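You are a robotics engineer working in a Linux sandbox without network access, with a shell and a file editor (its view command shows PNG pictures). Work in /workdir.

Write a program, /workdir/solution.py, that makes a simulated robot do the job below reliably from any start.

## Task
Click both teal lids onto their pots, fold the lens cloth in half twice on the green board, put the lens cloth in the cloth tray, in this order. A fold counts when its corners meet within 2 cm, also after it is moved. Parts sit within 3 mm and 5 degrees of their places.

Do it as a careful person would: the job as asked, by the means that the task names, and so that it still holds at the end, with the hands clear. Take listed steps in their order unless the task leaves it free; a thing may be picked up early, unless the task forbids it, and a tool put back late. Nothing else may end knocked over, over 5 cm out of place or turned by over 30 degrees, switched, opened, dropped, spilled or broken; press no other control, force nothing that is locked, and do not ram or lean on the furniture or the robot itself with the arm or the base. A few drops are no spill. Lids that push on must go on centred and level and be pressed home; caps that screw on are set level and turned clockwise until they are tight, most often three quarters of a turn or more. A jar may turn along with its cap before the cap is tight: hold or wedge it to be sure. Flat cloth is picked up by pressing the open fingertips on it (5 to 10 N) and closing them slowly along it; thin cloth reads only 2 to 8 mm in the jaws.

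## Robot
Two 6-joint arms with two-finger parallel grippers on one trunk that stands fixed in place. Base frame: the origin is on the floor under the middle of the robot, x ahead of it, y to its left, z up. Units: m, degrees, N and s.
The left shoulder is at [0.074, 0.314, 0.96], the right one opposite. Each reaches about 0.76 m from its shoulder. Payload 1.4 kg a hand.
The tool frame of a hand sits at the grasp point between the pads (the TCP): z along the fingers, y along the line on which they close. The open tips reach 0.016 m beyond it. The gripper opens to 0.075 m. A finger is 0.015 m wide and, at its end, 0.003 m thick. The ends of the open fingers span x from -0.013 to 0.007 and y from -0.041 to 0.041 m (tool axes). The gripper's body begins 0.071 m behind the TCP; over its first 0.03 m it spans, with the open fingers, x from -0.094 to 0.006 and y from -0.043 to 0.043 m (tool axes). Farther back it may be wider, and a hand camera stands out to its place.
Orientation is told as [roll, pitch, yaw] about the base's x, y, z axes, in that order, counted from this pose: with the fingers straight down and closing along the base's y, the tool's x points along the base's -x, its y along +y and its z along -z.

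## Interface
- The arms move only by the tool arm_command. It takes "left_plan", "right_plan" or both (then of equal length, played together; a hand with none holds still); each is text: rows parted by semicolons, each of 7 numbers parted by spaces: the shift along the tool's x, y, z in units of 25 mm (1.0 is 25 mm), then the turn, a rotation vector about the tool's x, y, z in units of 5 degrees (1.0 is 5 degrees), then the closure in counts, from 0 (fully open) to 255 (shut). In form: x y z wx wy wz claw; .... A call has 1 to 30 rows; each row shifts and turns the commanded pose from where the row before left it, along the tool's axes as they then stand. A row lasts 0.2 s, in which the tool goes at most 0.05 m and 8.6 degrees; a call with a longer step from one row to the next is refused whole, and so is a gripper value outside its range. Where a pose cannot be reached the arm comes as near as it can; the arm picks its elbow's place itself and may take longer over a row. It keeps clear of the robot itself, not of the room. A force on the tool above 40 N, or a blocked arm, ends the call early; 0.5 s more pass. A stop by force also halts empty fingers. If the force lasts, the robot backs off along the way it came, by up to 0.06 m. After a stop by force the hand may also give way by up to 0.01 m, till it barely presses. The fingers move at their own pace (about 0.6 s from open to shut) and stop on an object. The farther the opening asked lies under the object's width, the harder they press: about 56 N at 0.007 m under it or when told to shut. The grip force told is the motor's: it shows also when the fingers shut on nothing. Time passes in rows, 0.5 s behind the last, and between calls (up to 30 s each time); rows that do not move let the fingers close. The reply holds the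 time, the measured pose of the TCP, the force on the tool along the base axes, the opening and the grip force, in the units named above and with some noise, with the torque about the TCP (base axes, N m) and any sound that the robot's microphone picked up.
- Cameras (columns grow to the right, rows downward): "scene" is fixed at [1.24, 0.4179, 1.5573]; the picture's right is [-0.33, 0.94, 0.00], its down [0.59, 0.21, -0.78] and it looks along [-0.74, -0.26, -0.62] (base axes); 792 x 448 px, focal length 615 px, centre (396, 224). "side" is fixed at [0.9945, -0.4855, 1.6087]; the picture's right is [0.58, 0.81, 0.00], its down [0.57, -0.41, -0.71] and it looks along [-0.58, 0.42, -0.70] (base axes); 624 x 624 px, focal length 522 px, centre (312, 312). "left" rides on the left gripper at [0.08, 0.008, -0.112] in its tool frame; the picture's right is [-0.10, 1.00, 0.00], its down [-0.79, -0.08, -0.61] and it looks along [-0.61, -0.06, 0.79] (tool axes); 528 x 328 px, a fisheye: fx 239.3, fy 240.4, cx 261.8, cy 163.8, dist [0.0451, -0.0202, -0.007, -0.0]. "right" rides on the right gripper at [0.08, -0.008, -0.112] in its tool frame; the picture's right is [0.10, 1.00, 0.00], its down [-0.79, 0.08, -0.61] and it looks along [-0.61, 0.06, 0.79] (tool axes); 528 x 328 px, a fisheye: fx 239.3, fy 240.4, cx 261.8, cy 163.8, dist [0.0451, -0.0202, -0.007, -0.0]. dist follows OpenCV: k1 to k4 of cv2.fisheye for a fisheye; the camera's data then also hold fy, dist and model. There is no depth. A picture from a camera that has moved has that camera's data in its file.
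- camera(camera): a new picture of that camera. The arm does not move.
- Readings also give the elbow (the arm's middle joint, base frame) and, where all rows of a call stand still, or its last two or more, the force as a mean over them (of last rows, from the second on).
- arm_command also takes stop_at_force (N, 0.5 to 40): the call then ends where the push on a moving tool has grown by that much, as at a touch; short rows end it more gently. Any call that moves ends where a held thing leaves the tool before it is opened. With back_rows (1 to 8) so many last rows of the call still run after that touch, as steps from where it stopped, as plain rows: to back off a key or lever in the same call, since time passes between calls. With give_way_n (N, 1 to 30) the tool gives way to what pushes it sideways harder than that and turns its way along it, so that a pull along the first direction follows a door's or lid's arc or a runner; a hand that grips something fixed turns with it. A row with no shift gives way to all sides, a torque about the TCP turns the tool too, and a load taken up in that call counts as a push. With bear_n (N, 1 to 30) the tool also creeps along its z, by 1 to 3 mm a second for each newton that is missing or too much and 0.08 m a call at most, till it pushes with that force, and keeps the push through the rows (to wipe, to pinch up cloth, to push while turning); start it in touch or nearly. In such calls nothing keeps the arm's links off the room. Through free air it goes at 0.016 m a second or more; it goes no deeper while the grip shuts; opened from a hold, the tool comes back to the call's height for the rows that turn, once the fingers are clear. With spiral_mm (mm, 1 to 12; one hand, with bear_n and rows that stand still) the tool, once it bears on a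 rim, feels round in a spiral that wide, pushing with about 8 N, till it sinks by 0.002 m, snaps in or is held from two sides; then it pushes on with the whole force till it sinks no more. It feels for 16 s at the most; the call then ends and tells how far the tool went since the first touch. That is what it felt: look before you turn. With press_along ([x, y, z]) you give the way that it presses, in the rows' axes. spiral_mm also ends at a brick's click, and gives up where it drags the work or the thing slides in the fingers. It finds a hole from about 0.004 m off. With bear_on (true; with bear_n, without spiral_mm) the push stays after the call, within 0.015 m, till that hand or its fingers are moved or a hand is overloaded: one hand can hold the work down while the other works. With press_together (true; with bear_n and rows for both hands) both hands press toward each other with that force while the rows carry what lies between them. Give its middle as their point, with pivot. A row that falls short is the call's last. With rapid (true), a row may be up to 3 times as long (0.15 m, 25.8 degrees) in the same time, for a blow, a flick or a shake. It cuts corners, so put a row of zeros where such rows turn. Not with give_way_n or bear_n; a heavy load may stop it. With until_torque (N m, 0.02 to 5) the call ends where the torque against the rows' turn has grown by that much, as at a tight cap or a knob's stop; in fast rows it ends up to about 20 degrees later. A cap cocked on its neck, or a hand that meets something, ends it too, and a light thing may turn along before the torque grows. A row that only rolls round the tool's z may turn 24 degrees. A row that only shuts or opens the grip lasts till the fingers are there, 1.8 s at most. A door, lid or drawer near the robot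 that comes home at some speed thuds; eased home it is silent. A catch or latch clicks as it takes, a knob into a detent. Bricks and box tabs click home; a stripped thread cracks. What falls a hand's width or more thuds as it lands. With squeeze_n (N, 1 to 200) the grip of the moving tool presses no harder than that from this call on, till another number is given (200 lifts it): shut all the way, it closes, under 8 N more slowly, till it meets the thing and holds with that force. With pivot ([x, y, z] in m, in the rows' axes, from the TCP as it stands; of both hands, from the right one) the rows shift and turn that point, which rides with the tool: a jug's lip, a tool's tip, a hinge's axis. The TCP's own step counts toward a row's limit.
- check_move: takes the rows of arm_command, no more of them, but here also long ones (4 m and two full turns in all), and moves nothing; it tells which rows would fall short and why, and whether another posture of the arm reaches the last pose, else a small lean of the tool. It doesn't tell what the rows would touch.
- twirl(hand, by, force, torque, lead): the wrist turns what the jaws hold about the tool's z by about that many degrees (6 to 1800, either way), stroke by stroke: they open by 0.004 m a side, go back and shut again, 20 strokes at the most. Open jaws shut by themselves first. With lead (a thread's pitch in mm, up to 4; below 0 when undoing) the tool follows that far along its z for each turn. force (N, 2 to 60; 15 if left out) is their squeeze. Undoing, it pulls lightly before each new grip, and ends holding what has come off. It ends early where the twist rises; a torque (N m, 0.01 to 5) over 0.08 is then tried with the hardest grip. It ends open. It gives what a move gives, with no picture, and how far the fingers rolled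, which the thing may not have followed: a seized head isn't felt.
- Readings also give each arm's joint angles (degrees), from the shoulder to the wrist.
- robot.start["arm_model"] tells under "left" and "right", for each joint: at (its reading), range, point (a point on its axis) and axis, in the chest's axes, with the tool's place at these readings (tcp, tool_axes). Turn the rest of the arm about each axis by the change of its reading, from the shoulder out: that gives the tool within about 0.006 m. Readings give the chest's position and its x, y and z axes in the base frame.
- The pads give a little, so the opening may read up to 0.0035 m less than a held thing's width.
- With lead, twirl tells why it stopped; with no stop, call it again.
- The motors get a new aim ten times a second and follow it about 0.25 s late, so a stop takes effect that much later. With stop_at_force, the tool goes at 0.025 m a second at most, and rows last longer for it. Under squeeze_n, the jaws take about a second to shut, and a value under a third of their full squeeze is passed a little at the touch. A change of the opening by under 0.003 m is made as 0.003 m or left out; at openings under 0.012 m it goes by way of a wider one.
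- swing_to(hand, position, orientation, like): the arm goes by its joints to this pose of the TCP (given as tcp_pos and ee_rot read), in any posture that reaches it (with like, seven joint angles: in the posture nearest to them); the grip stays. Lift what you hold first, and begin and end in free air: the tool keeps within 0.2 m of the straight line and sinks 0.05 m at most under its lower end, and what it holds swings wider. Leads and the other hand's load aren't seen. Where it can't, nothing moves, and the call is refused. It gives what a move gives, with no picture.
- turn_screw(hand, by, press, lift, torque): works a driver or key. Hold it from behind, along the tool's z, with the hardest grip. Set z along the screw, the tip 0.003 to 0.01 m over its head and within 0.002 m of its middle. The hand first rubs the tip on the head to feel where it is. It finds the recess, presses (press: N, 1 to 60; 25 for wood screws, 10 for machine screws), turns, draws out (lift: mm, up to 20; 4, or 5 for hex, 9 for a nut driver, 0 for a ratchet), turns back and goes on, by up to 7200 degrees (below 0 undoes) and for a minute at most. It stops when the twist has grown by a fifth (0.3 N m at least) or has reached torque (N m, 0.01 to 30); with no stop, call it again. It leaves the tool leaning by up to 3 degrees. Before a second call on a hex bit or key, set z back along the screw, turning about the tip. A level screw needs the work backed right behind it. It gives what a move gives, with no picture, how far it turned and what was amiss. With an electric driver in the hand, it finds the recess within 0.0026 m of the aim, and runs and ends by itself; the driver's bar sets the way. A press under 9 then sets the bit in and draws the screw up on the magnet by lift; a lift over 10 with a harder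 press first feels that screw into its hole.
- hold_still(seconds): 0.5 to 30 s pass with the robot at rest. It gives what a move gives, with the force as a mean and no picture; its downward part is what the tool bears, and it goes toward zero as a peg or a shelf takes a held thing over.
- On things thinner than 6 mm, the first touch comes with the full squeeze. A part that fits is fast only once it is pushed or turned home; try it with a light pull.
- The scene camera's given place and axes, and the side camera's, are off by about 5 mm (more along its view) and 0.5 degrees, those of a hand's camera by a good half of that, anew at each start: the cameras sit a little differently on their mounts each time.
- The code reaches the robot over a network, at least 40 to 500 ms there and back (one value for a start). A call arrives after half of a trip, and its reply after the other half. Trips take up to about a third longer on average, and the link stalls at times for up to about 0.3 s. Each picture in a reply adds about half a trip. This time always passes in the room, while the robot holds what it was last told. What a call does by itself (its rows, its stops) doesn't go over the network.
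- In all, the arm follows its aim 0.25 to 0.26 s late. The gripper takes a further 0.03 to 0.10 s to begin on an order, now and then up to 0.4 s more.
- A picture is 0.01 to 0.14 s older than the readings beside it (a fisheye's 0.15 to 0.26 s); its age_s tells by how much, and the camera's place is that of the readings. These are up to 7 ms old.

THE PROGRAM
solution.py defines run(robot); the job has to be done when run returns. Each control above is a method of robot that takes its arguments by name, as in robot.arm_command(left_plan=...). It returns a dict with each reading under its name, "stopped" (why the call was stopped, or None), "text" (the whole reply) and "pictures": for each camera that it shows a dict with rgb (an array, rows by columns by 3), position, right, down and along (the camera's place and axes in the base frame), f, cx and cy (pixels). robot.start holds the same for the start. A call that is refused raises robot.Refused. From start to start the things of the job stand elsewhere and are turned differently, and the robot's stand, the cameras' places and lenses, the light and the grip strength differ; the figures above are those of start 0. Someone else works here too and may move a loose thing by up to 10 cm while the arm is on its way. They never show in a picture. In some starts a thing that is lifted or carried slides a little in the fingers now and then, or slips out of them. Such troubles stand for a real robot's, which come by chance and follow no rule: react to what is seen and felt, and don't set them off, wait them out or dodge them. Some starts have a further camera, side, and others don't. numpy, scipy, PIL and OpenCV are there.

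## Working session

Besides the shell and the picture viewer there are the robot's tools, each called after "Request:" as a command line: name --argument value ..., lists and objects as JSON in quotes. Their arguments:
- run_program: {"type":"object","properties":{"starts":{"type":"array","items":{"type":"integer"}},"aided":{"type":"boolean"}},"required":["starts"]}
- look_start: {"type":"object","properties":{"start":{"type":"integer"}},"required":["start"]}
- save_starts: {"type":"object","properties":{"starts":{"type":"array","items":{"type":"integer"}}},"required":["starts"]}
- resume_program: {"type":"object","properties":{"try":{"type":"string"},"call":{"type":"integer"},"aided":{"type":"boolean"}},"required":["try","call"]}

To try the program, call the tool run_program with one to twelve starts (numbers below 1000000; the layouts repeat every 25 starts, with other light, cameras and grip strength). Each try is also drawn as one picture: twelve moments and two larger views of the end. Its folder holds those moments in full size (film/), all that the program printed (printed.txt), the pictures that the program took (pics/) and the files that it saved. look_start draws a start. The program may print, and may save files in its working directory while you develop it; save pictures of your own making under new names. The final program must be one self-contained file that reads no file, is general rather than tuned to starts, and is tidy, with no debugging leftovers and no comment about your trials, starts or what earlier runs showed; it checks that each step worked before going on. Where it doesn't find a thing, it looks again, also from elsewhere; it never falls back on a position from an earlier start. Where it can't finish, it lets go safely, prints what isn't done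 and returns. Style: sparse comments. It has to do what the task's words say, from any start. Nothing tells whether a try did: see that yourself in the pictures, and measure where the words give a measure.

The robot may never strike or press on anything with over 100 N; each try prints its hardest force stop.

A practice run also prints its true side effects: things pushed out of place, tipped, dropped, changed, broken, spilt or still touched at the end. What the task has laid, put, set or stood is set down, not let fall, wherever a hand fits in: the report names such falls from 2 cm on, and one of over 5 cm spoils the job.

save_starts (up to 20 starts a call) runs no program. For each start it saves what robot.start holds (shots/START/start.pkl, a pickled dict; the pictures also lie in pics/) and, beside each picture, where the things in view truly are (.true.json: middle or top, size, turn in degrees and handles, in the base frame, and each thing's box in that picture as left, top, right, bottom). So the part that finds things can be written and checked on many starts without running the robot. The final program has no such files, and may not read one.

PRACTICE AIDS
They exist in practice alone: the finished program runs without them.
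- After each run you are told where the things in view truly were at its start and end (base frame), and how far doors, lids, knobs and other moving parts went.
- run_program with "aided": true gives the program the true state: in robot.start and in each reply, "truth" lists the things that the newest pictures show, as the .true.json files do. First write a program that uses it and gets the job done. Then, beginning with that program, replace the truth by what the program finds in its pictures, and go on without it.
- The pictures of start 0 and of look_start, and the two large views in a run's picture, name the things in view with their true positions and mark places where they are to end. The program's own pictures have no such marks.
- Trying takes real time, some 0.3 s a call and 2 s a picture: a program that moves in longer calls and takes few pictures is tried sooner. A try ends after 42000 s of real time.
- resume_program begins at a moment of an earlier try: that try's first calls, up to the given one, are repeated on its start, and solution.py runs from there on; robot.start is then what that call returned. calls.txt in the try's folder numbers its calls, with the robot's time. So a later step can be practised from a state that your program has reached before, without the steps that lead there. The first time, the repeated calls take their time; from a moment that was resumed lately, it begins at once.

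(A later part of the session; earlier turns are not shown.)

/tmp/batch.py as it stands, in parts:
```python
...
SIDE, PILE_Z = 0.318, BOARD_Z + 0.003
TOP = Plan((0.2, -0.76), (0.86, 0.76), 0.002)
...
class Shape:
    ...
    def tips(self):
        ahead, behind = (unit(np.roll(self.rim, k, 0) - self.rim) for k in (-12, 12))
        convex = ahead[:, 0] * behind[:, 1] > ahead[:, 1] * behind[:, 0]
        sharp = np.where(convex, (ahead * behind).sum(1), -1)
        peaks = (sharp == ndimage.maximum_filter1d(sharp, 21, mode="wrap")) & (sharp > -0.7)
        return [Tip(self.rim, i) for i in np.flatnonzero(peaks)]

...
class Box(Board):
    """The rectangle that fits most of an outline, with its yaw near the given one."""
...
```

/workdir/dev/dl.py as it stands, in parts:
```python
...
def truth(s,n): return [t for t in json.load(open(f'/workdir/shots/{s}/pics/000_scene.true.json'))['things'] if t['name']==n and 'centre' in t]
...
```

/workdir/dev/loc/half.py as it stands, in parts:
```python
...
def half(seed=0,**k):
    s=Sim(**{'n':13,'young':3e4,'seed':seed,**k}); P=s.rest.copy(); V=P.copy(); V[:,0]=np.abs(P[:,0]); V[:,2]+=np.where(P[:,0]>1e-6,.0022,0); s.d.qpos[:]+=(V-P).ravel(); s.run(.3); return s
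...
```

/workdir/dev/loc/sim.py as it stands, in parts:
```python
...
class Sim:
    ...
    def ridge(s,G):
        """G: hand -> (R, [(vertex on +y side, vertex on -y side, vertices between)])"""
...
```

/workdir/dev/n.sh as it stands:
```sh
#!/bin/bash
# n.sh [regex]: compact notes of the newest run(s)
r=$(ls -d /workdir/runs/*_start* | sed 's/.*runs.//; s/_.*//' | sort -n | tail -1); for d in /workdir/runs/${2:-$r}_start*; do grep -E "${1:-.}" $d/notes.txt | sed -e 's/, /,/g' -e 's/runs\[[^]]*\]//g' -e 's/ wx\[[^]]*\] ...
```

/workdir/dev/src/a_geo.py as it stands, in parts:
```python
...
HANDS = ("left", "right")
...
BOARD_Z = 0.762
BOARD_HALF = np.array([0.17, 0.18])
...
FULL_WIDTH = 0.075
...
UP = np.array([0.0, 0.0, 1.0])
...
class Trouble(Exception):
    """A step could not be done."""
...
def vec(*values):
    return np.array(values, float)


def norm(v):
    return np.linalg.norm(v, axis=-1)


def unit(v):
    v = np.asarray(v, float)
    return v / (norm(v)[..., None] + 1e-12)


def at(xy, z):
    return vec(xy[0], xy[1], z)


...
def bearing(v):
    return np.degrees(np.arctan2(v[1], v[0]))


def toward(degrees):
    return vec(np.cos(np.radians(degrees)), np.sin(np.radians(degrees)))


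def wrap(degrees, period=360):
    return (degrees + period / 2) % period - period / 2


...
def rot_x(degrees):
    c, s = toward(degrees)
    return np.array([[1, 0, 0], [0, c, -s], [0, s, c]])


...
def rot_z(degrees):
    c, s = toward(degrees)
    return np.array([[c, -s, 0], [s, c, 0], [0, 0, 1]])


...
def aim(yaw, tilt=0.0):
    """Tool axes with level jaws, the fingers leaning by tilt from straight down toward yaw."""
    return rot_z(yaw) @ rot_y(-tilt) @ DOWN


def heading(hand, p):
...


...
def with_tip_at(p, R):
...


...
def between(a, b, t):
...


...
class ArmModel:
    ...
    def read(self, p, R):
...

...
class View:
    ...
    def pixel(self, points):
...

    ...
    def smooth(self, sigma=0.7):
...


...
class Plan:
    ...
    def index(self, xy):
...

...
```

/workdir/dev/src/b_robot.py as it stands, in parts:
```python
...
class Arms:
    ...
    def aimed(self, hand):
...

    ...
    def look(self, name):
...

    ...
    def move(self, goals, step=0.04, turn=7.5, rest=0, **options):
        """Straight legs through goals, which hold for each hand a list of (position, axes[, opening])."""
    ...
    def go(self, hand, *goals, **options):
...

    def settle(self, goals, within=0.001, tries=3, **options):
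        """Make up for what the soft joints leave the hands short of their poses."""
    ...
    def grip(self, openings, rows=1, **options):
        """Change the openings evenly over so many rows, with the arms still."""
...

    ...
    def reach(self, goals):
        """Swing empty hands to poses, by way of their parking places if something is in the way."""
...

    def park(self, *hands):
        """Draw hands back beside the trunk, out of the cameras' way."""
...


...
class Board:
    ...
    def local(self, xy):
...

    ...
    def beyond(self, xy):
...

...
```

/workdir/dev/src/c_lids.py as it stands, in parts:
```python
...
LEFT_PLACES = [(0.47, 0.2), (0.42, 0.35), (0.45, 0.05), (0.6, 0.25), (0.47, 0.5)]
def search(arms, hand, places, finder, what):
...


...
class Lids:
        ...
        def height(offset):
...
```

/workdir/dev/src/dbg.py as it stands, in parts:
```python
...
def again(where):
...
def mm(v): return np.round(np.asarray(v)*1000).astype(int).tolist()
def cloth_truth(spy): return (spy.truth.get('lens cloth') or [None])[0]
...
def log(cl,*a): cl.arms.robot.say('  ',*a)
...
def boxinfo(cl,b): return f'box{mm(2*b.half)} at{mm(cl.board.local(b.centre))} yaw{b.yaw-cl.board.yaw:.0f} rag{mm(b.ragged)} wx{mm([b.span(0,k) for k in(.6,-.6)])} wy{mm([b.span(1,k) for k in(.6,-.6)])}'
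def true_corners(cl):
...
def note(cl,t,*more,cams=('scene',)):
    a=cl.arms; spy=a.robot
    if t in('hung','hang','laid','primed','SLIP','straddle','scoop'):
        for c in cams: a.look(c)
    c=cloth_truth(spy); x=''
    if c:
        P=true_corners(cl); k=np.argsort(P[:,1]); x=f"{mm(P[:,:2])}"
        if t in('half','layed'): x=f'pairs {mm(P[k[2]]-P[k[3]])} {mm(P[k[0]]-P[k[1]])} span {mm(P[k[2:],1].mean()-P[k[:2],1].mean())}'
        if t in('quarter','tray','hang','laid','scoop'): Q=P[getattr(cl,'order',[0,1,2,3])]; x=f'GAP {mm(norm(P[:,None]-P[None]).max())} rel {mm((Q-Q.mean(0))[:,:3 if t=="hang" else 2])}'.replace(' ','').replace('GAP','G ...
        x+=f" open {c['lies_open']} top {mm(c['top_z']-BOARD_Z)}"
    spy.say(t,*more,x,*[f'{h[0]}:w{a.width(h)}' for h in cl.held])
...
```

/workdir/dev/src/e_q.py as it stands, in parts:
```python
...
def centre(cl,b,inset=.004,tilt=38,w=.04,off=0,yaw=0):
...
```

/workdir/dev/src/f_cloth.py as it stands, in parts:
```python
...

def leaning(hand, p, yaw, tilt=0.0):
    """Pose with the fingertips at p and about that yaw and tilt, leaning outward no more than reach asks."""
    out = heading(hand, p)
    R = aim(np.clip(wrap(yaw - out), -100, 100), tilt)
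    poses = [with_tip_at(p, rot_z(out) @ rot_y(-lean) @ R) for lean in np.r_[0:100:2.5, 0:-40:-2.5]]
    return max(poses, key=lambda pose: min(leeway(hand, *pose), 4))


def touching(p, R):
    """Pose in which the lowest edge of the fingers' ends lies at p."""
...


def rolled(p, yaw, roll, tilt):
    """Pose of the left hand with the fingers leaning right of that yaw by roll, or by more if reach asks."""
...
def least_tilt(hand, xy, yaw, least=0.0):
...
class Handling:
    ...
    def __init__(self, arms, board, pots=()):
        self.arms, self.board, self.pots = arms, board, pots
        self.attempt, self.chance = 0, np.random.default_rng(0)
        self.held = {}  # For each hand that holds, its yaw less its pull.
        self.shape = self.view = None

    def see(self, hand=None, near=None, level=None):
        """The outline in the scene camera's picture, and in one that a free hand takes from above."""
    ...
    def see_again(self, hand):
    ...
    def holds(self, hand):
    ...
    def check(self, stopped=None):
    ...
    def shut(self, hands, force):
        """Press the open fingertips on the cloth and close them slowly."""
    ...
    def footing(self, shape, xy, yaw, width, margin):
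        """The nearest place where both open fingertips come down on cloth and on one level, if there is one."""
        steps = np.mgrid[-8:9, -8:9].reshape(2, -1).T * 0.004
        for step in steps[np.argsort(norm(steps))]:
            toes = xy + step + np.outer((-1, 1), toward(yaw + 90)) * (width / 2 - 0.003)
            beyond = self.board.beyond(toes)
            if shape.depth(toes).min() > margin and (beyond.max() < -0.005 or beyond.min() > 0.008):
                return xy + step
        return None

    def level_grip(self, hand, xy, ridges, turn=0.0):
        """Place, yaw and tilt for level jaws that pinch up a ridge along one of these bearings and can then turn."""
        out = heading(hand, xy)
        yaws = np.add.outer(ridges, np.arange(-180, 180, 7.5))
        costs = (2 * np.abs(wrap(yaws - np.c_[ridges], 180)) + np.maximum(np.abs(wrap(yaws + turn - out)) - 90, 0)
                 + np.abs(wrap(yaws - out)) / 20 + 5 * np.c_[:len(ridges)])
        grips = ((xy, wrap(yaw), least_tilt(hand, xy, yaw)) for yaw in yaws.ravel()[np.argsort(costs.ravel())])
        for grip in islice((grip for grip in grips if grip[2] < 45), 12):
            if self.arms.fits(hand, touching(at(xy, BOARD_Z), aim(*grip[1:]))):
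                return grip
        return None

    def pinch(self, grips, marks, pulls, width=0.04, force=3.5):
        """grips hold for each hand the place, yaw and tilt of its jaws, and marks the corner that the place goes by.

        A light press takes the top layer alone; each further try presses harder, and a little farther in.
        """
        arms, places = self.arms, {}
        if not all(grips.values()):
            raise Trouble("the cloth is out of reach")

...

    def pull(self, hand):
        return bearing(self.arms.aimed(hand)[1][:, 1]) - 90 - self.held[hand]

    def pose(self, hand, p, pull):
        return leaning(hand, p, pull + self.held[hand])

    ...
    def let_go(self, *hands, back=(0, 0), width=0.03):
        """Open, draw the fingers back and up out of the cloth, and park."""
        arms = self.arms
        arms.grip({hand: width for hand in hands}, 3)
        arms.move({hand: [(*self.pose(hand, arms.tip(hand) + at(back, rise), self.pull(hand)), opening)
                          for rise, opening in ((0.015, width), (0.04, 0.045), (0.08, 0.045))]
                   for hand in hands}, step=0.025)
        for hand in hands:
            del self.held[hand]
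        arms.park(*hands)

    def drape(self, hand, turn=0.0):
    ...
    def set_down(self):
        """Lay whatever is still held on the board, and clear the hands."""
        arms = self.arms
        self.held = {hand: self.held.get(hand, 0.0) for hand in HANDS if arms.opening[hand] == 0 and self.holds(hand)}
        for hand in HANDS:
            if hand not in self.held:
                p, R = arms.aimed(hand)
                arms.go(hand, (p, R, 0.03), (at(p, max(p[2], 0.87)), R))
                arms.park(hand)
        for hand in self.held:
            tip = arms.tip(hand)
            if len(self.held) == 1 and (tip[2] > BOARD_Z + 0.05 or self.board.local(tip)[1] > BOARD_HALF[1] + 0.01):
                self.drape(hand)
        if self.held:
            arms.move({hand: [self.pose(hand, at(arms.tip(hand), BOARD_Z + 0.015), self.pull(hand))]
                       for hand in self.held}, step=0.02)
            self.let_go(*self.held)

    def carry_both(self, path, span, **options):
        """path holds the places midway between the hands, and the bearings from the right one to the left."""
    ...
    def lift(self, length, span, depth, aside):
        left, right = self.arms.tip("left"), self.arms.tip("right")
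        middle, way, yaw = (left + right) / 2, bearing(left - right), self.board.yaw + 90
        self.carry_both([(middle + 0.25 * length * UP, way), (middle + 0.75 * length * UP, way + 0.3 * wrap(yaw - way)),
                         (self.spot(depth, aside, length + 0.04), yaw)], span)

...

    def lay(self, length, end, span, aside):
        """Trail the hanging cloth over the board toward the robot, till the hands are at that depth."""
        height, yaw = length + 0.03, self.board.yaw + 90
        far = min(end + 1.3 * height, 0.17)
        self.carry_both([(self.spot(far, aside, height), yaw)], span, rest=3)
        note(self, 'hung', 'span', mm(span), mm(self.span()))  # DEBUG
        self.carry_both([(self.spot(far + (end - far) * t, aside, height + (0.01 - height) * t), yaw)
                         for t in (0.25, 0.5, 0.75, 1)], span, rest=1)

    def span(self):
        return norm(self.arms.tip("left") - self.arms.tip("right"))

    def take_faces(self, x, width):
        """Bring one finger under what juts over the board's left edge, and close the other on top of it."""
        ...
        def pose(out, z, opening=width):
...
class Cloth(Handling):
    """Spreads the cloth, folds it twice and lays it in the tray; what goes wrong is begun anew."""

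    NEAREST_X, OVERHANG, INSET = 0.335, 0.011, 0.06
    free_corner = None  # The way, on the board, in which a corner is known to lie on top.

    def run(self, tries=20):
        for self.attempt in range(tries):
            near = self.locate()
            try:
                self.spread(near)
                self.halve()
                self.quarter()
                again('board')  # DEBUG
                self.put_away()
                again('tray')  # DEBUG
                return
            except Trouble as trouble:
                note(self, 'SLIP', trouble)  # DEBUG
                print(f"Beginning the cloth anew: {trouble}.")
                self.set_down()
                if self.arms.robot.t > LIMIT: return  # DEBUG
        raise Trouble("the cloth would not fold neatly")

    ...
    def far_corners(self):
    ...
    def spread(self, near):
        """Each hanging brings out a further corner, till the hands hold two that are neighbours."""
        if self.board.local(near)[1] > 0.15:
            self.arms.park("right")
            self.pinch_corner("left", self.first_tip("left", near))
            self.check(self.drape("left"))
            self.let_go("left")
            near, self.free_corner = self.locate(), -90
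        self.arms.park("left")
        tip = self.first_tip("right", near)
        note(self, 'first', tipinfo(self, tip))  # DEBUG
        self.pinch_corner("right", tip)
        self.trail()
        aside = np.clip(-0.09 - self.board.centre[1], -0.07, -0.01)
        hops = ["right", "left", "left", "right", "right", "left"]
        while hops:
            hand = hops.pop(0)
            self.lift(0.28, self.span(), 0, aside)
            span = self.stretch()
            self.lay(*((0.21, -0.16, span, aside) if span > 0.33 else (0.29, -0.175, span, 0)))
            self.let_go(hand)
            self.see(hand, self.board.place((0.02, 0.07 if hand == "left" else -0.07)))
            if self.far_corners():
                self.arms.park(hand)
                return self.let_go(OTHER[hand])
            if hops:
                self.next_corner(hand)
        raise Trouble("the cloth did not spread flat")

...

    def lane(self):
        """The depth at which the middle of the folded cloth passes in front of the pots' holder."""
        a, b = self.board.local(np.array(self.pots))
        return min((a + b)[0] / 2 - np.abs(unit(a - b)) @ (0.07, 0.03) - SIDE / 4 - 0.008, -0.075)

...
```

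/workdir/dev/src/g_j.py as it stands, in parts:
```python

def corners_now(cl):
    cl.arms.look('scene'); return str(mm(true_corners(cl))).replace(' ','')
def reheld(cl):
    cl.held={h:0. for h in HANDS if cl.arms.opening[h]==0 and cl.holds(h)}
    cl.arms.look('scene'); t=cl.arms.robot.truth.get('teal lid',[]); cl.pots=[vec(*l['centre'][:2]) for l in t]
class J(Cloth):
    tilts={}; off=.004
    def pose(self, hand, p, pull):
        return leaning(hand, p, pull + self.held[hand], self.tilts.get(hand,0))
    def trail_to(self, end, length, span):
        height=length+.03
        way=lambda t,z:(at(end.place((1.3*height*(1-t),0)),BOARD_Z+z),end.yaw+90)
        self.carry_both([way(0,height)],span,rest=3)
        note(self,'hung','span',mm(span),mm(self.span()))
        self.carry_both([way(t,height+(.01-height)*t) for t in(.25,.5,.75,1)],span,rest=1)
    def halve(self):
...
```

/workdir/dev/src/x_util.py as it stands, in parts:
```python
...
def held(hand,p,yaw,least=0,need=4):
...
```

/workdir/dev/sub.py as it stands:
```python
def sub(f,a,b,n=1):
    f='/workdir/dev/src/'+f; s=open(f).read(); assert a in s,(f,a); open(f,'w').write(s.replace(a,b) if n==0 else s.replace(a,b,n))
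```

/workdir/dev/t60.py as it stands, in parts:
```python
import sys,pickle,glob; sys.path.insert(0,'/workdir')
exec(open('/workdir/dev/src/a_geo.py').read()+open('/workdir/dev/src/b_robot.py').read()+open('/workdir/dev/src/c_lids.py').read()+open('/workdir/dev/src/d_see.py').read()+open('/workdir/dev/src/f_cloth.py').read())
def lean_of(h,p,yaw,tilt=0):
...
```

View /workdir/dev/s1.png

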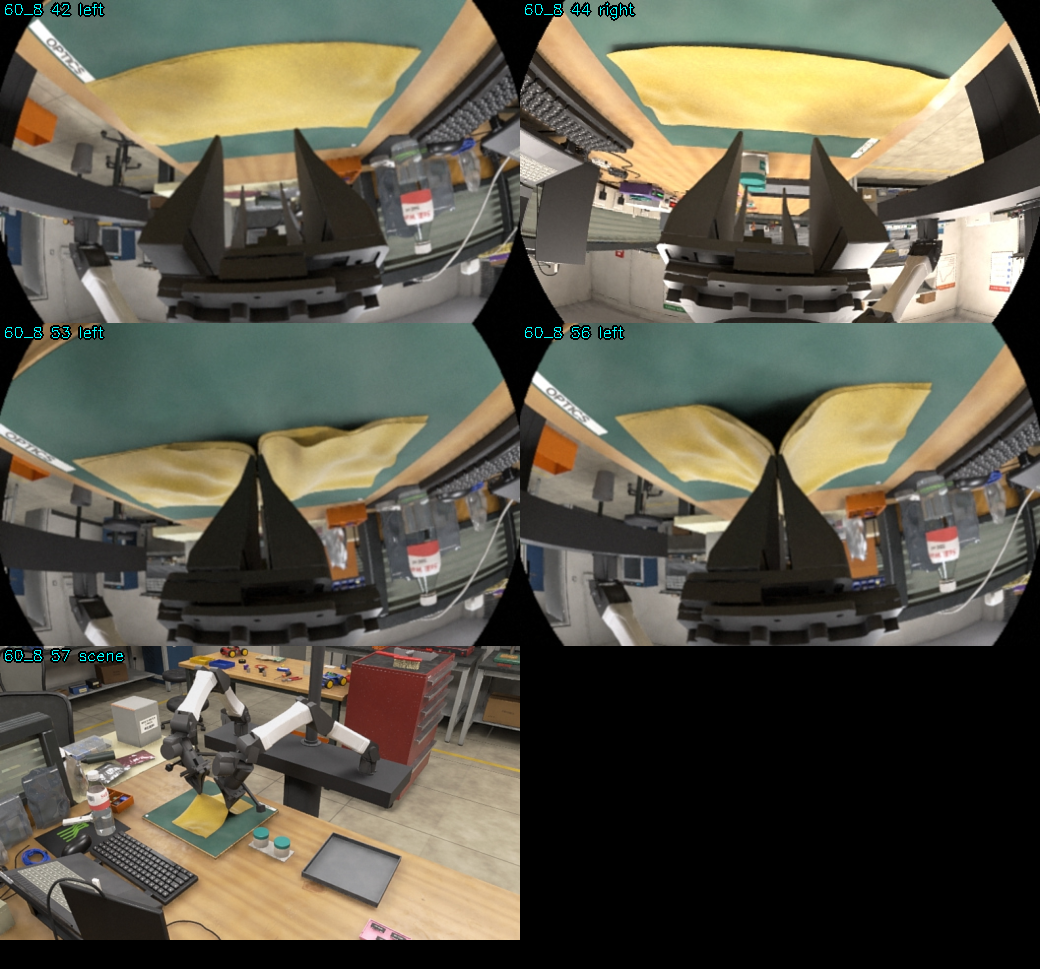

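```bash
cd /workdir/dev; cp src/f_cloth.py src/f_old12.py; cat > /tmp/e1.py <<'EOF'
from sub import sub
F='f_cloth.py'
sub(F,'''def leaning(hand, p, yaw, tilt=0.0):
    """Pose with the fingertips at p and about that yaw and tilt, leaning outward no more than reach asks."""
    out = heading(hand, p)
    R = aim(np.clip(wrap(yaw - out), -100, 100), tilt)
''','''def leaning(hand, p, yaw, tilt=0.0, roll=0.0):
    """Pose with the fingertips at p and about these angles, leaning outward no more than reach asks."""
    out = heading(hand, p)
    R = rot_z(np.clip(wrap(yaw - out), -100, 100)) @ rot_x(-roll) @ aim(0, tilt)
''')
sub(F,'''        self.shape = self.view = None
''','''        self.slant = {}  # For a hand that has to keep out of the other's way, its tilt and roll.
        self.shape = self.view = None
''')
sub(F,'''    def level_grip(self, hand, xy, ridges, turn=0.0):''','''    def level_grip(self, hand, xy, ridges, turn=0.0, tilt=0.0):''')
sub(F,'''least_tilt(hand, xy, yaw)) for yaw in''','''least_tilt(hand, xy, yaw, tilt)) for yaw in''')
s=open('src/'+F).read()
a=s.index('    def pinch(self, grips'); b=s.index('    def pull(self, hand)')
s=s[:a]+'''    def hover(self, grips, width):
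        self.check(self.arms.reach({hand: (*leaning(hand, at(xy, BOARD_Z + 0.08), yaw, tilt), width)
                                    for hand, (xy, yaw, tilt) in grips.items()}))

    def above(self, grips, rise):
        return {hand: touching(at(xy, self.board.height(xy) + rise), aim(yaw, tilt))
                for hand, (xy, yaw, tilt) in grips.items()}

    def rise_to(self, grips, rise, **options):
        return self.arms.move({hand: [pose] for hand, pose in self.above(grips, rise).items()}, **options)

    def nip(self, grips, force):
        """Come down on the cloth, pinch up a ridge and lift it a little."""
        self.check(self.rise_to(grips, 0.018, step=0.03, rest=1))
        self.arms.settle(self.above(grips, 0.015), 0.0015, 2)
        self.rise_to(grips, 0.003, step=0.008)
        before = {h: mm(self.arms.pose(h)[0] - self.above(grips, 0)[h][0]) for h in grips}  # DEBUG
        self.shut(grips, force)
        offs = {h: mm(self.arms.pose(h)[0] - self.above(grips, 0)[h][0]) for h in grips}  # DEBUG
        self.rise_to(grips, 0.025, step=0.012, rest=1)
        for h in grips: log(self, 'pinch', h[0], 'yaw', round(grips[h][1]), 'tilt', grips[h][2], 'off', before[h], offs[h], 'w', self.arms.width(h))  # DEBUG

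    def pinch(self, grips, marks, pulls, width=0.04, force=3.5):
        """grips hold for each hand the place, yaw and tilt of its jaws, and marks the corner that the place goes by.

        A light press takes the top layer alone; each further try presses harder, and a little farther in.
        """
        arms = self.arms
        if not all(grips.values()):
            raise Trouble("the cloth is out of reach")
        for harder, margin, nudge, thickest in ((0, 0.002, 0, 0.005), (2.5, 0.005, 0.005, 0.005),
                                                (5, 0.009, -0.005, 0.02), (7, 0.013, 0, 0.02)):
            self.hover(grips, width)
            seen = {}
            for hand, (xy, yaw, tilt) in grips.items():
                shape = self.see_again(hand)
                shift = min((tip.place - marks[hand] for tip in shape.tips()), key=norm, default=np.ones(2))
                place = xy + shift * (norm(shift) < 0.03) + nudge * toward(yaw + 90)
                seen[hand] = self.footing(shape, place, yaw, width, margin), yaw, tilt
            self.nip(seen, force + harder)
            # A thick bunch holds worse than a plain ridge.
            self.held.update({hand: yaw - pulls[hand] for hand, (_, yaw, _) in grips.items()
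                              if 0.0009 < arms.width(hand) < thickest})
            grips = {hand: grip for hand, grip in grips.items() if hand not in self.held}
            if not grips:
                return
            arms.grip({hand: width for hand in grips}, 2)
        raise Trouble("the cloth would not be pinched up")

'''+s[b:]
a=s.index('    def lay(self, length'); b=s.index('    def span(self)')
s=s[:a]+'''    def lay(self, start, end, line, length, span):
        """Trail the hanging cloth onto the board, while the hands go down from over start to end."""
        path = [(at(start + (end - start) * t, BOARD_Z + 0.01 + (1 - t) * (length + 0.02)), line)
                for t in np.linspace(0, 1, 5)]
        self.carry_both(path[:1], span, rest=3)
        note(self, 'hung', 'span', mm(span), mm(self.span()))  # DEBUG
        self.carry_both(path[1:], span, rest=1)

'''+s[b:]
a=s.index('    def lane(self)')
s=s[:a]+'''    def edge_grip(self, strip, xy):
        """The left hand's grip on the strip's open edge; its camera then stands low, and has to miss the pots."""
        clear = all(norm(xy + 0.135 * toward(strip.yaw + 90) - pot) > 0.06 for pot in self.pots)
        tilt = least_tilt("left", xy, strip.yaw - 90, 32.5 if clear else 25)
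        return (xy, strip.yaw - 90, tilt) if tilt < (38 if clear else 28) else None

    def strip_place(self):
        """Where the doubled cloth can lie with both of its long sides in reach."""
        board = self.board
        x, y = max(0.47 - board.centre[0], -0.011), np.clip(-0.07 - board.centre[1], -0.09, 0.09)
        strips = [Board(board.place((x - 0.035 * t, y)), board.yaw + 20 * t) for t in np.arange(0, 1.01, 0.1)]
        return next((strip for strip in strips if all(
            self.edge_grip(strip, strip.place((slip, SIDE / 4 - 0.004))) for slip in (-0.006, 0.006))), strips[-1])

    def halve(self, strip):
        """Hang the flat cloth from the middles of its sides and lay it down doubled, the lower layer a little longer."""
        shape, corners, middles = self.see("right"), self.far_corners(), {}
        self.arms.park("right")
        log(self, 'spreadbox', boxinfo(self, Box(shape.rim, self.board.yaw)))  # DEBUG
        if not corners:
            raise Trouble("the cloth did not spread flat")
        corners = dict(zip(HANDS, corners))
        for (hand, tip), sense in zip(corners.items(), (1, -1)):
            rim = [shape.along(tip.index, sense * length) for length in np.arange(0.1, 0.3, TOP.cell)]
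            along = unit(min(rim, key=lambda p: abs(norm(p - tip.place) - SIDE / 2)) - tip.place)
            middles[hand] = tip.place + along * (SIDE / 2 - self.OFF_MIDDLE)
        line = middles["left"] - middles["right"]
        way, turn = bearing(line), wrap(strip.yaw + 180 - bearing(line))
        self.pinch({hand: self.level_grip(hand, middles[hand] - sense * 0.023 * unit(line), [way], turn, 15)
                    for hand, sense in zip(HANDS, (1, -1))}, {hand: tip.place for hand, tip in corners.items()},
                   {"left": way + 180, "right": way}, 0.045, 7)
        self.free_corner = None
        span, middle = self.span() + 0.008, self.middle() + 0.18 * UP
        self.carry_both([(middle - 0.14 * UP, way), (middle, way)], span)
        end = strip.place((0, -SIDE / 4))
        start = strip.place((0, min(0.14, BOARD_HALF[1] + 0.01 - self.board.local(strip.centre)[1])))
        self.slant["left"] = 25, 20
        self.carry_both([(middle + (at(start, BOARD_Z + 0.19) - middle) * t, way + turn * t)
                         for t in (0.25, 0.5, 0.75, 1)], span)
        self.lay(start, end, way + turn, 0.14, span)
        self.let_go(*HANDS, back=0.04 * toward(strip.yaw - 90), width=0.018)

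    def both_layers_up(self, edge):
        """Whether the left hand sees the bare board where the open edge lay."""
        view = self.arms.look("left")
        spots = edge.place(np.mgrid[-8:9:2, -12:-3:2].reshape(2, -1).T / 1000)
        red, green, _ = view.smooth()[tuple(view.pixel(np.c_[spots, [BOARD_Z] * len(spots)]).round().astype(int).T[::-1])].mean(0)
        log(self, 'arch', round(float(red)), round(float(green)), corners_now(self))  # DEBUG
        return red < 1.05 * green + 3

    def take_strip(self, box):
        """Beside the crease the upper layer will do; on the open side a pinch on the very edge takes the lower one too."""
        arms, width = self.arms, 0.045
        crease = box.place((0, 0.012 - box.half[1]))
        grips = {"left": self.edge_grip(box, box.place((0, box.half[1]))),
                 "right": (crease, box.yaw + 90, least_tilt("right", crease, box.yaw + 90, 35))}
        if not grips["left"] or grips["right"][2] > 40:
            raise Trouble("the doubled cloth is out of reach")
        self.hover(grips, width)
        rim = box.local(self.see_again("left").rim)
        side = np.median(rim[(np.abs(rim[:, 0]) < 0.03) & (rim[:, 1] > 0), 1])
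        edge = Board(box.place((0, side)), box.yaw)
        log(self, 'edge', mm(side - box.half[1]), 'true', mm(edge.local(np.array(cloth_truth(arms.robot)['own_corners']))) if cloth_truth(arms.robot) else '')  # DEBUG
        for inset in (0.003, 0.002, 0.004):
            grips["left"] = edge.place((0, -inset)), *grips["left"][1:]
            self.nip({hand: grip for hand, grip in grips.items() if hand not in self.held}, 7)
            self.held = {hand: 0.0 for hand in HANDS if self.holds(hand)}
            if len(self.held) == 2:
                self.check(self.rise_to(grips, 0.06, step=0.02))
                if self.both_layers_up(edge):
                    self.slant = {hand: (grip[2], 0) for hand, grip in grips.items()}
                    return
                # The upper layer is put back a little farther in, which bares the lower one.
                self.rise_to({**grips, "left": (edge.place((0, -inset - 0.008)), *grips["left"][1:])}, 0.012, step=0.02)
                del self.held["left"]
            arms.grip({hand: width for hand in HANDS if hand not in self.held}, 3)
            self.rise_to({hand: grip for hand, grip in grips.items() if hand not in self.held}, 0.05)
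        raise Trouble("the lower layer would not be pinched up")

    def quarter(self, strip):
        """Hang the strip from its middle and lay it down with its open edges jutting over the board's left edge."""
        board = self.board
        box = Box(self.see("right", level=PILE_Z).rim, strip.yaw)
        self.arms.park("right")
        note(self, 'half', boxinfo(self, box), stripinfo(self, box, strip))  # DEBUG
        if np.abs(2 * box.half - (SIDE, SIDE / 2)).max() > 0.018 or box.ragged > 0.012:
            raise Trouble("the first fold is uneven")
        self.take_strip(box)
        span = self.span() + 0.006
        x, y = max(0.375 - board.centre[0], -0.13) + SIDE / 2, BOARD_HALF[1] + self.OVERHANG - 0.008 - span / 2
        self.carry_both([(at(self.middle(), BOARD_Z + 0.19), box.yaw + 90)], span)
        self.slant = {"left": (25, 0), "right": (40, 0)}
        self.lay(board.place((x - 0.2, y)), board.place((x, y)), board.yaw + 90, 0.14, span)
        note(self, 'laid', 'tip', mm(board.local(self.arms.tip('left'))))  # DEBUG
        self.let_go(*HANDS, back=0.03 * toward(board.yaw), width=0.018)

    def packet(self, near, level, yaw):
        """The folded cloth's outline, if it is a neat square."""
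        box = Box(self.see("left", near, level).rim, yaw)
        note(self, 'quarter' if level == PILE_Z else 'tray', boxinfo(self, box), 'jut', mm(self.board.local(box.place(box.half * [(-1, 1), (1, 1)]))[:, 1] - BOARD_HALF[1]))  # DEBUG
        if np.abs(2 * box.half - SIDE / 2).max() > 0.02 or box.ragged > 0.01:
            raise Trouble("the folds are uneven")
        return box

    # ------------------------------------------------------------ putting away

    def peeling(self, corner, opposite, yaw):
        """Poses that take the folded cloth by its loose corner from lying flat to hanging over the opposite one."""
        hand, length = "left", norm((corner - opposite)[:2]) - 0.005
        flat = rolled(corner, yaw, self.ROLL, self.TILT)
        poses = []
        for part, rise, upright in ((0, 0, 0), (0.12, 0.2, 0.2), (0.32, 0.45, 0.5), (0.57, 0.7, 0.75),
                                    (0.82, 0.91, 0.95), (1, 1.05, 1), (1, 1.35, 1)):
            p = corner + at((opposite - corner) * part, rise * length)
            poses.append(with_tip_at(p, between(flat, leaning(hand, p, yaw + 45), upright)[1]))
        return poses

    def put_away(self):
        """Hung by the corner where the four corners meet, the folds cannot open."""
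        arms, hand, board = self.arms, "left", self.board
        tray = search(arms, hand, LEFT_PLACES[::-1], find_tray, "the cloth tray")
        box = self.packet(None, PILE_Z, board.yaw)
        again('board')  # DEBUG
        self.take_faces(board.local(box.place(box.half * (-1, 1)))[0] + 0.02, 0.045)
        up = self.peeling(arms.tip(hand), at(box.place(box.half * (1, -1)), BOARD_Z), board.yaw)
        self.check(arms.go(hand, *up[1:], step=0.02, rest=1))
        note(self, 'hang', cams=('scene', hand))  # DEBUG
        down = self.peeling(at(tray.place((-0.062, 0.066)), tray.floor + 0.015), at(tray.place((0.085, -0.085)), 0), tray.yaw)
        self.check(arms.go(hand, down[-1], step=0.03, rest=4))
        self.check(arms.go(hand, *down[-2::-1], step=0.02, rest=1))
        note(self, 'laid', cams=('scene', hand))  # DEBUG
        arms.grip({hand: 0.022}, 3)
        del self.held[hand]
        p, R = arms.aimed(hand)
        arms.go(hand, (p - 0.03 * R[:, 2], R), (p - 0.04 * R[:, 2] + 0.04 * UP, R, 0.05),
                (p - 0.04 * R[:, 2] + 0.08 * UP, R, FULL_WIDTH), step=0.012)
        self.packet(tray.centre, tray.floor + 0.006, tray.yaw)
        log(self, 'in tray', mm(tray.local(self.shape.middle)), 'out', mm(tray.beyond(self.shape.rim).max()))  # DEBUG
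        arms.park(hand)
        if tray.beyond(self.shape.rim).max() > 0.005:
            raise Trouble("the cloth is not wholly in the tray")
'''
open('src/'+F,'w').write(s)
sub(F,'''        """The nearest place where both open fingertips come down on cloth and on one level, if there is one."""''','''        """The nearest place where both open fingertips come down on cloth and on one level."""''')
sub(F,'''                return xy + step
        return None
''','''                return xy + step
        raise Trouble("the cloth is not where it was")
''')
sub(F,'''        return leaning(hand, p, pull + self.held[hand])''','''        return leaning(hand, p, pull + self.held[hand], *self.slant.get(hand, ()))''')
sub(F,'''            del self.held[hand]
        arms.park(*hands)''','''            del self.held[hand]
            self.slant.pop(hand, None)
        arms.park(*hands)''')
sub(F,'''    def span(self):
''','''    def middle(self):
        return (self.arms.tip("left") + self.arms.tip("right")) / 2

    def span(self):
''')
sub(F,'''        left, right = self.arms.tip("left"), self.arms.tip("right")
        middle, way, yaw = (left + right) / 2, bearing(left - right), self.board.yaw + 90
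''','''        middle, way, yaw = self.middle(), bearing(self.arms.tip("left") - self.arms.tip("right")), self.board.yaw + 90
''')
sub(F,'''            self.lay(*((0.21, -0.16, span, aside) if span > 0.33 else (0.29, -0.175, span, 0)))
''','''            length, far, end, y = (0.21, 0.15, -0.16, aside) if span > 0.33 else (0.29, 0.17, -0.175, 0)
            self.lay(self.board.place((far, y)), self.board.place((end, y)), self.board.yaw + 90, length, span)
''')
sub(F,'''    NEAREST_X, OVERHANG, INSET = 0.335, 0.011, 0.06
''','''    OVERHANG, OFF_MIDDLE = 0.014, 0.005
''')
sub(F,'''                self.halve()
                self.quarter()
                again('board')  # DEBUG
                self.put_away()
''','''                self.fold()
                self.put_away()
''')
sub(F,'''    def edge_grip(self''','''    def fold(self):
        strip = self.strip_place()
        self.halve(strip)
        self.quarter(strip)

    def edge_grip(self''')
sub(F,'''                arms.go(hand, (p, R, 0.03), (at(p, max(p[2], 0.87)), R))
''','''                arms.go(hand, (p, R, 0.03), (at(p, max(p[2], 0.87)), R, 0.06))
                self.slant.pop(hand, None)
''')
open('src/dbg.py','a').write('''def corners_now(cl):
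    if not cloth_truth(cl.arms.robot): return ''
    cl.arms.look('scene'); return str(mm(true_corners(cl))).replace(' ','')
def stripinfo(cl,box,strip):
    c=cloth_truth(cl.arms.robot)
    if not c: return ''
    P=np.array(c['own_corners']); L=np.c_[box.local(P),P[:,2]]; out=[]
    for s in(-1,1):
        Q=L[L[:,0]*s>0]; Q=Q[np.argsort(Q[:,2])]
        if len(Q)==2: out.append(mm((Q[0]-Q[1])[:2]))
    return f'STAG {out} miss{mm(strip.local(box.centre))}'.replace(', ',',')
def reheld(cl):
    cl.held={h:0. for h in HANDS if cl.arms.opening[h]==0 and cl.holds(h)}
    cl.arms.look('scene'); t=cl.arms.robot.truth.get('teal lid',[]); cl.pots=[vec(*l['centre'][:2]) for l in t]
''')
sub('dbg.py',"if t in('half','layed'): x=","if t in('layed',): x=")
sub('dbg.py',"        x+=f\" open {c['lies_open']} top","        if t=='half': x=''\n        x+=f\" open {c['lies_open']} top")
EOF
PYTHONPATH=/workdir/dev python3 /tmp/e1.py; ./x 'reheld(cl); guarded(lambda:(cl.fold(),cl.put_away()))'; grep -E "flat|spreadbox" /workdir/runs/14[59]_start*/notes.txt | grep spreadbox | sed 's/.workdir.runs.//; s/.notes.txt:/ /' | cut -c1-90; cat /workdir/runs/149_start8/calls.txt | sed -n 208,214p | cut -c1-100
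```

```text
built
149_start10 [173] t253    spreadbox box[272, 313] at[-35, -11] yaw-2 rag5 wx[268, 274] wy[
149_start10 [535] t858    spreadbox box[275, 303] at[-37, -4] yaw1 rag13 wx[256, 304] wy[3
149_start14 [210] t300    spreadbox box[274, 310] at[-48, 11] yaw1 rag6 wx[279, 274] wy[31
149_start22 [202] t313    spreadbox box[277, 307] at[-41, 7] yaw1 rag4 wx[277, 282] wy[309
149_start22 [681] t1084    spreadbox box[286, 314] at[-33, 2] yaw-2 rag5 wx[287, 286] wy[3
149_start5 [222] t347    spreadbox box[292, 316] at[-45, -4] yaw1 rag14 wx[309, 291] wy[30
149_start6 [199] t280    spreadbox box[277, 315] at[-39, 6] yaw3 rag6 wx[276, 282] wy[315,
149_start6 [452] t653    spreadbox box[309, 310] at[-52, 1] yaw-3 rag3 wx[310, 310] wy[309
149_start6 [727] t1051    spreadbox box[290, 313] at[-31, 10] yaw-4 rag6 wx[289, 286] wy[3
149_start7 [161] t247    spreadbox box[283, 311] at[-45, -3] yaw-3 rag4 wx[287, 283] wy[31
149_start7 [341] t530    spreadbox box[288, 308] at[-39, -14] yaw-10 rag5 wx[295, 285] wy[
149_start7 [606] t976    spreadbox box[278, 311] at[-44, -16] yaw-8 rag11 wx[287, 270] wy[
149_start8 [212] t302    spreadbox box[316, 314] at[-32, -6] yaw-1 rag8 wx[318, 316] wy[32
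149_start9 [201] t295    spreadbox box[291, 311] at[-33, -3] yaw-4 rag4 wx[293, 288] wy[31
149_start9 [562] t854    spreadbox box[274, 314] at[-52, 13] yaw7 rag9 wx[270, 287] wy[319
208 290.7 s check_move
209 295.9 s arm_command
210 297.1 s hold_still
211 297.2 s camera
212 302.5 s arm_command
213 302.6 s check_move
214 302.6 s check_move
```

Request:
resume_program --try "149_start7" --call 161 --aided true

```text
start 7: the program ran to its end; ended at 330 s after 48 calls; force stops 0; side effects: none; picture: runs/164_start7/film.png
truly, at the start (base frame, m): lens pad holder middle [0.591, 0.16, 0.774], turned -89.0 degrees; teal lid middle [0.484, 0.226, 0.756], turned -87.0 degrees; teal lid middle [0.505, 0.114, 0.756], turned -105.0 degrees; lens cloth middle [0.495, -0.408, 0.77], its own corners [[0.592, -0.36, 0.753], [0.571, -0.466, 0.751], [0.52, -0.526, 0.751], [0.403, -0.349, 0.751]], 31% lying open; green board top [0.566, -0.145, 0.762], turned -93.0 degrees; cloth tray top [0.532, 0.411, 0.754], turned -98.0 degrees; green board middle [0.566, -0.145, 0.756], turned -93.0 degrees; cloth tray middle [0.532, 0.411, 0.76], turned -98.0 degrees
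truly, at the end (base frame, m): lens pad holder middle [0.588, 0.16, 0.774], turned -89.0 degrees; teal lid middle [0.589, 0.12, 0.797], turned -96.0 degrees; teal lid middle [0.587, 0.2, 0.797], turned -90.0 degrees; lens cloth middle [0.534, -0.09, 0.764], its own corners [[0.348, -0.073, 0.75], [0.395, -0.035, 0.766], [0.703, -0.019, 0.763], [0.641, 0.039, 0.765]], 55% lying open; green board top [0.566, -0.145, 0.762], turned -93.0 degrees; cloth tray top [0.532, 0.411, 0.754], turned -98.0 degrees; cloth tray middle [0.532, 0.411, 0.76], turned -98.0 degrees; antistatic bag middle [0.43, -0.71, 0.761], turned -100.0 degrees
```

Request:
resume_program --try "149_start10" --call 173 --aided true

```text
start 10: the program ran to its end; ended at 386 s after 82 calls; force stops 0; side effects: none; picture: runs/165_start10/film.png
truly, at the start (base frame, m): lens pad holder middle [0.533, 0.321, 0.774], turned -93.0 degrees; teal lid middle [0.433, 0.363, 0.756], turned -96.0 degrees; teal lid middle [0.431, 0.28, 0.756], turned -88.0 degrees; lens cloth middle [0.483, -0.276, 0.771], its own corners [[0.595, -0.248, 0.755], [0.543, -0.323, 0.751], [0.503, -0.309, 0.784], [0.399, -0.207, 0.751]], 24% lying open; green board top [0.5, 0.039, 0.762], turned -93.0 degrees; cloth tray top [0.473, 0.544, 0.754], turned -93.0 degrees; green board middle [0.5, 0.039, 0.756], turned -93.0 degrees; cloth tray middle [0.473, 0.544, 0.76], turned -93.0 degrees
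truly, at the end (base frame, m): lens pad holder middle [0.531, 0.321, 0.774], turned -92.0 degrees; teal lid middle [0.53, 0.281, 0.797], turned -108.0 degrees; teal lid middle [0.533, 0.361, 0.797], turned -63.0 degrees; lens cloth middle [0.481, 0.145, 0.766], its own corners [[0.403, 0.218, 0.764], [0.392, 0.22, 0.766], [0.428, 0.235, 0.761], [0.409, 0.192, 0.763]], 29% lying open; green board top [0.499, 0.038, 0.762], turned -93.0 degrees; cloth tray top [0.473, 0.544, 0.754], turned -93.0 degrees; green board middle [0.499, 0.038, 0.756], turned -93.0 degrees; antistatic bag middle [0.38, -0.56, 0.761], turned -100.0 degrees; cloth tray middle [0.473, 0.544, 0.76], turned -93.0 degrees; grey instrument box middle [0.215, -0.725, 0.845], turned -86.0 degrees; antistatic bag middle [0.55, -0.535, 0.77], turned -78.0 degrees; stubby power driver middle [0.493, -0.675, 0.772], turned -28.0 degrees; capacitor middle [0.664, -0.379, 0.77], turned -82.0 degrees; relay middle [0.649, -0.296, 0.765], turned -82.0 degrees; terminal block middle [0.657, -0.338, 0.76], turned -82.0 degrees
```

```bash
cd /workdir/dev; C=200 ./n.sh . 164; echo; C=200 ./n.sh . 165
```

```text
[6] flat area 0.88 across 312 tip[102,144] a92  c0:1 tip[85,-168] a91  c3:1 [[102,143],[-138,145],[-156,-144],[84,-168]] open 0.86 top 21
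[7] spreadbox box[284,311] at[-45,-3] yaw-3 rag4
[22] pinch l yaw -96 tilt 37.5 off [2,-1,6] [1,0,4] w 0.002
[22] pinch r yaw -96 tilt 15.0 off [0,-1,4] [-2,1,5] w 0.0081
[34] pinch r yaw -96 tilt 15.0 off [1,1,5] [-1,1,4] w 0.002
[38] hung span 267 263 [[-221,140],[-178,156],[121,186],[78,212]] open 0.12 top 189 l:w0.002 r:w0.002
[48] half box[329,163] at[-34,61] yaw17 rag11 STAG [[-55,-25],[46,-72]] miss[-8,-12]  open 0.55 top 15
[0] CRASH try: f() |          ~^^ |   File "solution.py",line 1776,in <lambda> |     arms,board=begin(robot); cl=Cloth(arms,board); reheld(cl); guarded(lambda:(cl.fold(),cl.put_away())) |             

[6] flat area 0.85 across 321 tip[101,146] a86  c0:3 tip[86,-174] a88  c3:6 [[101,143],[-138,143],[-155,-163],[91,-171]] open 0.84 top 22
[7] spreadbox box[272,313] at[-35,-11] yaw-2 rag5
[21] pinch l yaw -96 tilt 15.0 off [1,-1,4] [0,0,5] w 0.0018
[21] pinch r yaw -74 tilt 15.0 off [-1,0,5] [-2,0,5] w 0.0021
[25] hung span 280 274 [[-157,44],[-165,7],[114,47],[139,67]] open 0.09 top 183 l:w0.0021 r:w0.0018
[35] half box[312,163] at[-19,-98] yaw2 rag11 STAG [[-2,29],[16,-30]] miss[-8,-8]  open 0.51 top 20
[38] edge -4 true [[-145,-4],[-143,-33],[140,5],[156,-26]]
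[46] pinch l yaw -92 tilt 32.5 off [0,0,6] [1,-1,6] w 0.0018
[46] pinch r yaw 88 tilt 35.0 off [5,3,7] [1,4,5] w 0.0018
[50] arch 61 79 [[-154,-31,1],[-161,-58,9],[88,-18,5],[93,-58,10]]
[53] hung span 137 134 [[-168,176],[-163,170],[-166,196],[-151,146]] open 0.09 top 181 l:w0.0018 r:w0.0018
[55] laid tip [30,184] GAP 48 rel[[-10,6],[-18,4],[21,18],[6,-27]] open 0.28 top 30 l:w0.0018 r:w0.0018
[65] quarter box[168,167] at[-33,107] yaw4 rag4 jut [5,16] GAP 46 rel[[-5,2],[-16,3],[19,19],[3,-24]] open 0.28 top 26
[80] faces z 4 [0,1,-1] w 0.0
[0] CRASH 776,in <lambda> |     arms,board=begin(robot); cl=Cloth(arms,board); reheld(cl); guarded(lambda:(cl.fold(),cl.put_away())) |                                                                  
```

```bash
cd /workdir/dev; S=340 W=.55 python3 v.py crop 3 380 164_7:38 165_10:25 >/dev/null; cp s1.png s2.png; W=.46 python3 v.py top 4 300 164_7:6,48 165_10:6,35; python3 - <<'EOF'
import cv2,numpy as np
a=cv2.imread('/workdir/dev/s1.png');b=cv2.imread('/workdir/dev/s2.png')
w=max(a.shape[1],b.shape[1]);p=lambda x:np.pad(x,((0,0),(0,w-x.shape[1]),(0,0)))
cv2.imwrite('/workdir/dev/s1.png',np.vstack([p(a),p(b)]))
EOF
```

```text
(no output)
```

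View /workdir/dev/s1.png

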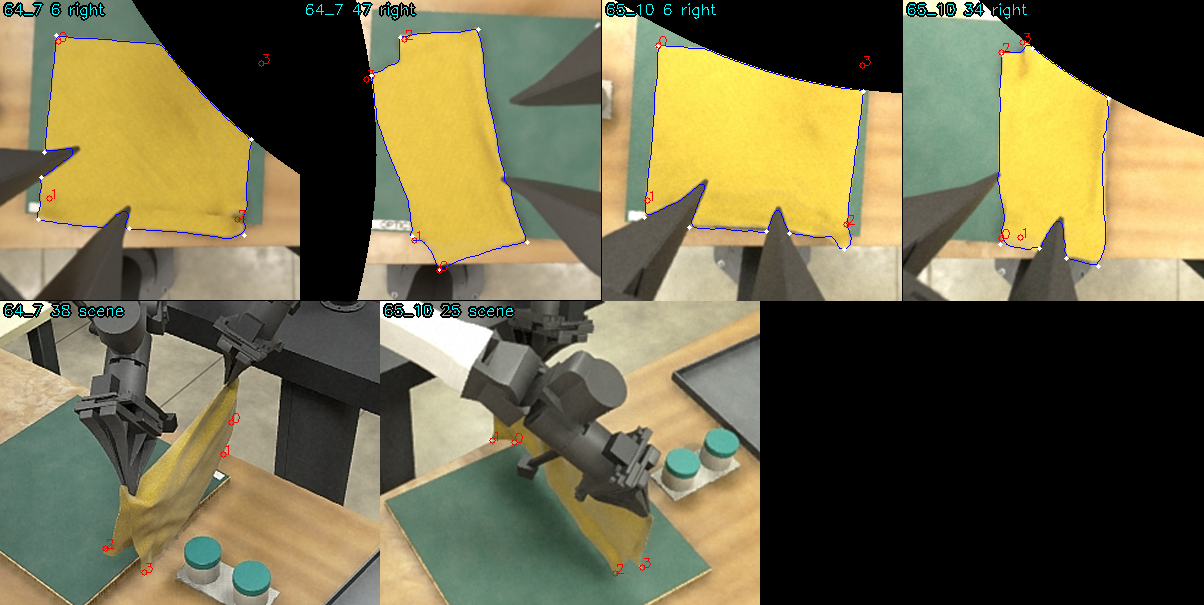

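```bash
cd /workdir/dev; python3 st.py - 149 | cut -c1-330; python3 - <<'EOF'
import json,numpy as np
for run,ns in(('165_start10',range(20,36)),('164_start7',range(20,49))):
    last=None
    for d in map(json.loads,open(f'/workdir/runs/{run}/log.jsonl')):
        T=[t for t in d['truth'] if t['name']=='lens cloth']
        if d['n'] in ns and T:
            s=str(np.round((np.array(T[0]['own_corners'])-[0,0,.762])*1000).astype(int).tolist()).replace(' ','')
            if s!=last: print(run,d['n'],s); last=s
EOF
```

```text
   5 lids@128 mpTTp s385 F^mp s273 FFpp l H5[251] Q9[297] X[302]again| pTpp s392 F^mp s263 F^p s387 F^p s234 F^p s345 F X[518]no further corner is i| mpTp s328 F^p s215 F X[630]no further corner is i| pTp s356 F^p s252 F^p s386 F^mp s227 F X[791]no further corner is i| t t1175
   6 lids@121 pTp s384 F^pp s270 FFpp l H14[228] Q25[275] TT36[323]| X[329]again| ppTp s378 F^p s284 FFpp l H50[480] Q129[531] TT137[575]| X[581]the folds came undone| mpmpTp s307 F^p s259 FFpp l H11[755] Q25[804] TT22[849]| t t1224
   7 lids@89 pTp s373 F^p s267 FFpp l H2[191] Q11[238] X[244]again| pTp s390 F^p s260 FF X[342]did not spread flat| mmmpTTp s375 F^p s245 F X[476]no further corner is i| ppTTTp s365 F^p s241 FFppp l l l H22[657] X[674]the fingers did not ge| t t1081
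   8 lids@146 pTp s388 F^p s273 FFpp l H10[240] Q17[284] X[289]again| pTp s396 F^mp s264 F^p s387 F^p s238 F^p s297 F^ X[478]out of reach in row 20| pTp s368 F X[545]no further corner is i| pTTp s320 F X[619]no further corner is i| pTp s347 F^p s247 F^p s387 F^p s235 F^p s371 F^p s231 F X[826]did not spread flat| t t1215
   9 lids@146 pTp s387 F^p s260 FFpp l l H3[234] Q21[282] TT20[329]| X[335]again| ppTp s362 F^pp s262 F X[460]no further corner is i| pTp s321 F^p s259 FFpmp l l H4[609] Q12[656] TT13[704]| t t1051
  10 lids@82 pTp s391 F^mp s253 FFpmp l H10[214] Q21[260] X[265]again| pTTT X[316]no corner came out| pTTT X[370]no corner came out| pTp s389 F^p s316 F^p s394 F^p s264 FFmpp l H33[576] Q42[621] TT42[664]| t t1038
  11  t t436
  14 lids@155 pTp s384 F^p s259 FF X[211]did not spread flat| pTp s386 F^p s262 F^p s386 F^mp s218 F^p s360 F^p s244 F X[430]did not spread flat| pTp s388 F^mp s256 F^p s360 F^mp s225 F^p s375 F^p s248 F X[657]did not spread flat| t t946
  18 lids@127 pTp s366 F X[179]no further corner is i| pTmmmp s337 F X[307]no further corner is i| pTp s320 F^p s234 F X[424]no further corner is i| pTp s387 F^p s276 F^mp s387 F^p s274 F^p s387 F^p s246 F X[648]did not spread flat| pTp s337 F X[711]no further corner is i| t t998
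  21  t t435
  22 lids@137 pTp s375 F^pp s250 FFpp l H7[232] Q12[278] X[283]again| pTmp s296 F X[356]no further corner is i| pTp s379 F^p s231 F^p s380 F^mp s226 F^p s334 F^ X[569]out of reach in row 1 | mpTp s391 F^p s245 FFpp l l H12[714] Q123[760] TT123[805]| t t1271
  24 lids@85 pTp s355 F X[136]no further corner is i| pTp s305 F X[209]no further corner is i| mpTmp s379 F X[307]no further corner is i| pTTT X[360]no corner came out| pTTT X[413]no corner came out| pTTT X[466]no corner came out| pTp s374 F X[543]no further corner is i| t t884
165_start10 20 [[600,174,1],[399,188,2],[355,-114,2],[567,-139,13]]
165_start10 21 [[596,174,1],[399,188,2],[355,-114,2],[566,-138,13]]
165_start10 22 [[468,176,51],[450,188,58],[416,-113,36],[447,-132,65]]
165_start10 23 [[344,88,41],[338,49,60],[618,82,27],[643,98,62]]
165_start10 24 [[346,92,24],[335,57,42],[617,76,10],[643,96,43]]
165_start10 25 [[346,93,24],[336,57,42],[617,78,10],[643,97,43]]
165_start10 26 [[335,22,1],[337,-9,1],[618,18,11],[637,-12,7]]
165_start10 27 [[335,22,1],[337,-9,1],[618,18,11],[636,-13,8]]
165_start10 28 [[333,19,1],[334,-10,1],[618,18,10],[633,-13,9]]
164_start7 20 [[643,4,1],[464,4,16],[401,-285,7],[608,-307,4]]
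164_start7 22 [[643,4,1],[464,4,16],[402,-285,7],[608,-307,4]]
164_start7 23 [[643,4,1],[464,4,15],[402,-285,7],[608,-307,3]]
164_start7 32 [[643,5,1],[464,4,16],[419,-289,7],[608,-307,3]]
164_start7 34 [[643,5,1],[464,4,16],[423,-289,7],[608,-307,3]]
164_start7 35 [[505,36,92],[509,-17,48],[441,-294,97],[495,-261,24]]
164_start7 36 [[357,8,70],[402,21,38],[700,44,102],[657,77,31]]
164_start7 37 [[352,9,55],[396,22,23],[695,35,78],[653,62,6]]
164_start7 38 [[352,6,55],[396,20,23],[696,35,77],[654,63,6]]
164_start7 39 [[352,-61,-11],[396,-31,1],[703,-19,1],[649,41,3]]
164_start7 40 [[354,-55,-11],[396,-31,1],[703,-19,1],[649,41,3]]
164_start7 41 [[348,-73,-12],[395,-35,4],[703,-19,1],[641,39,3]]
```

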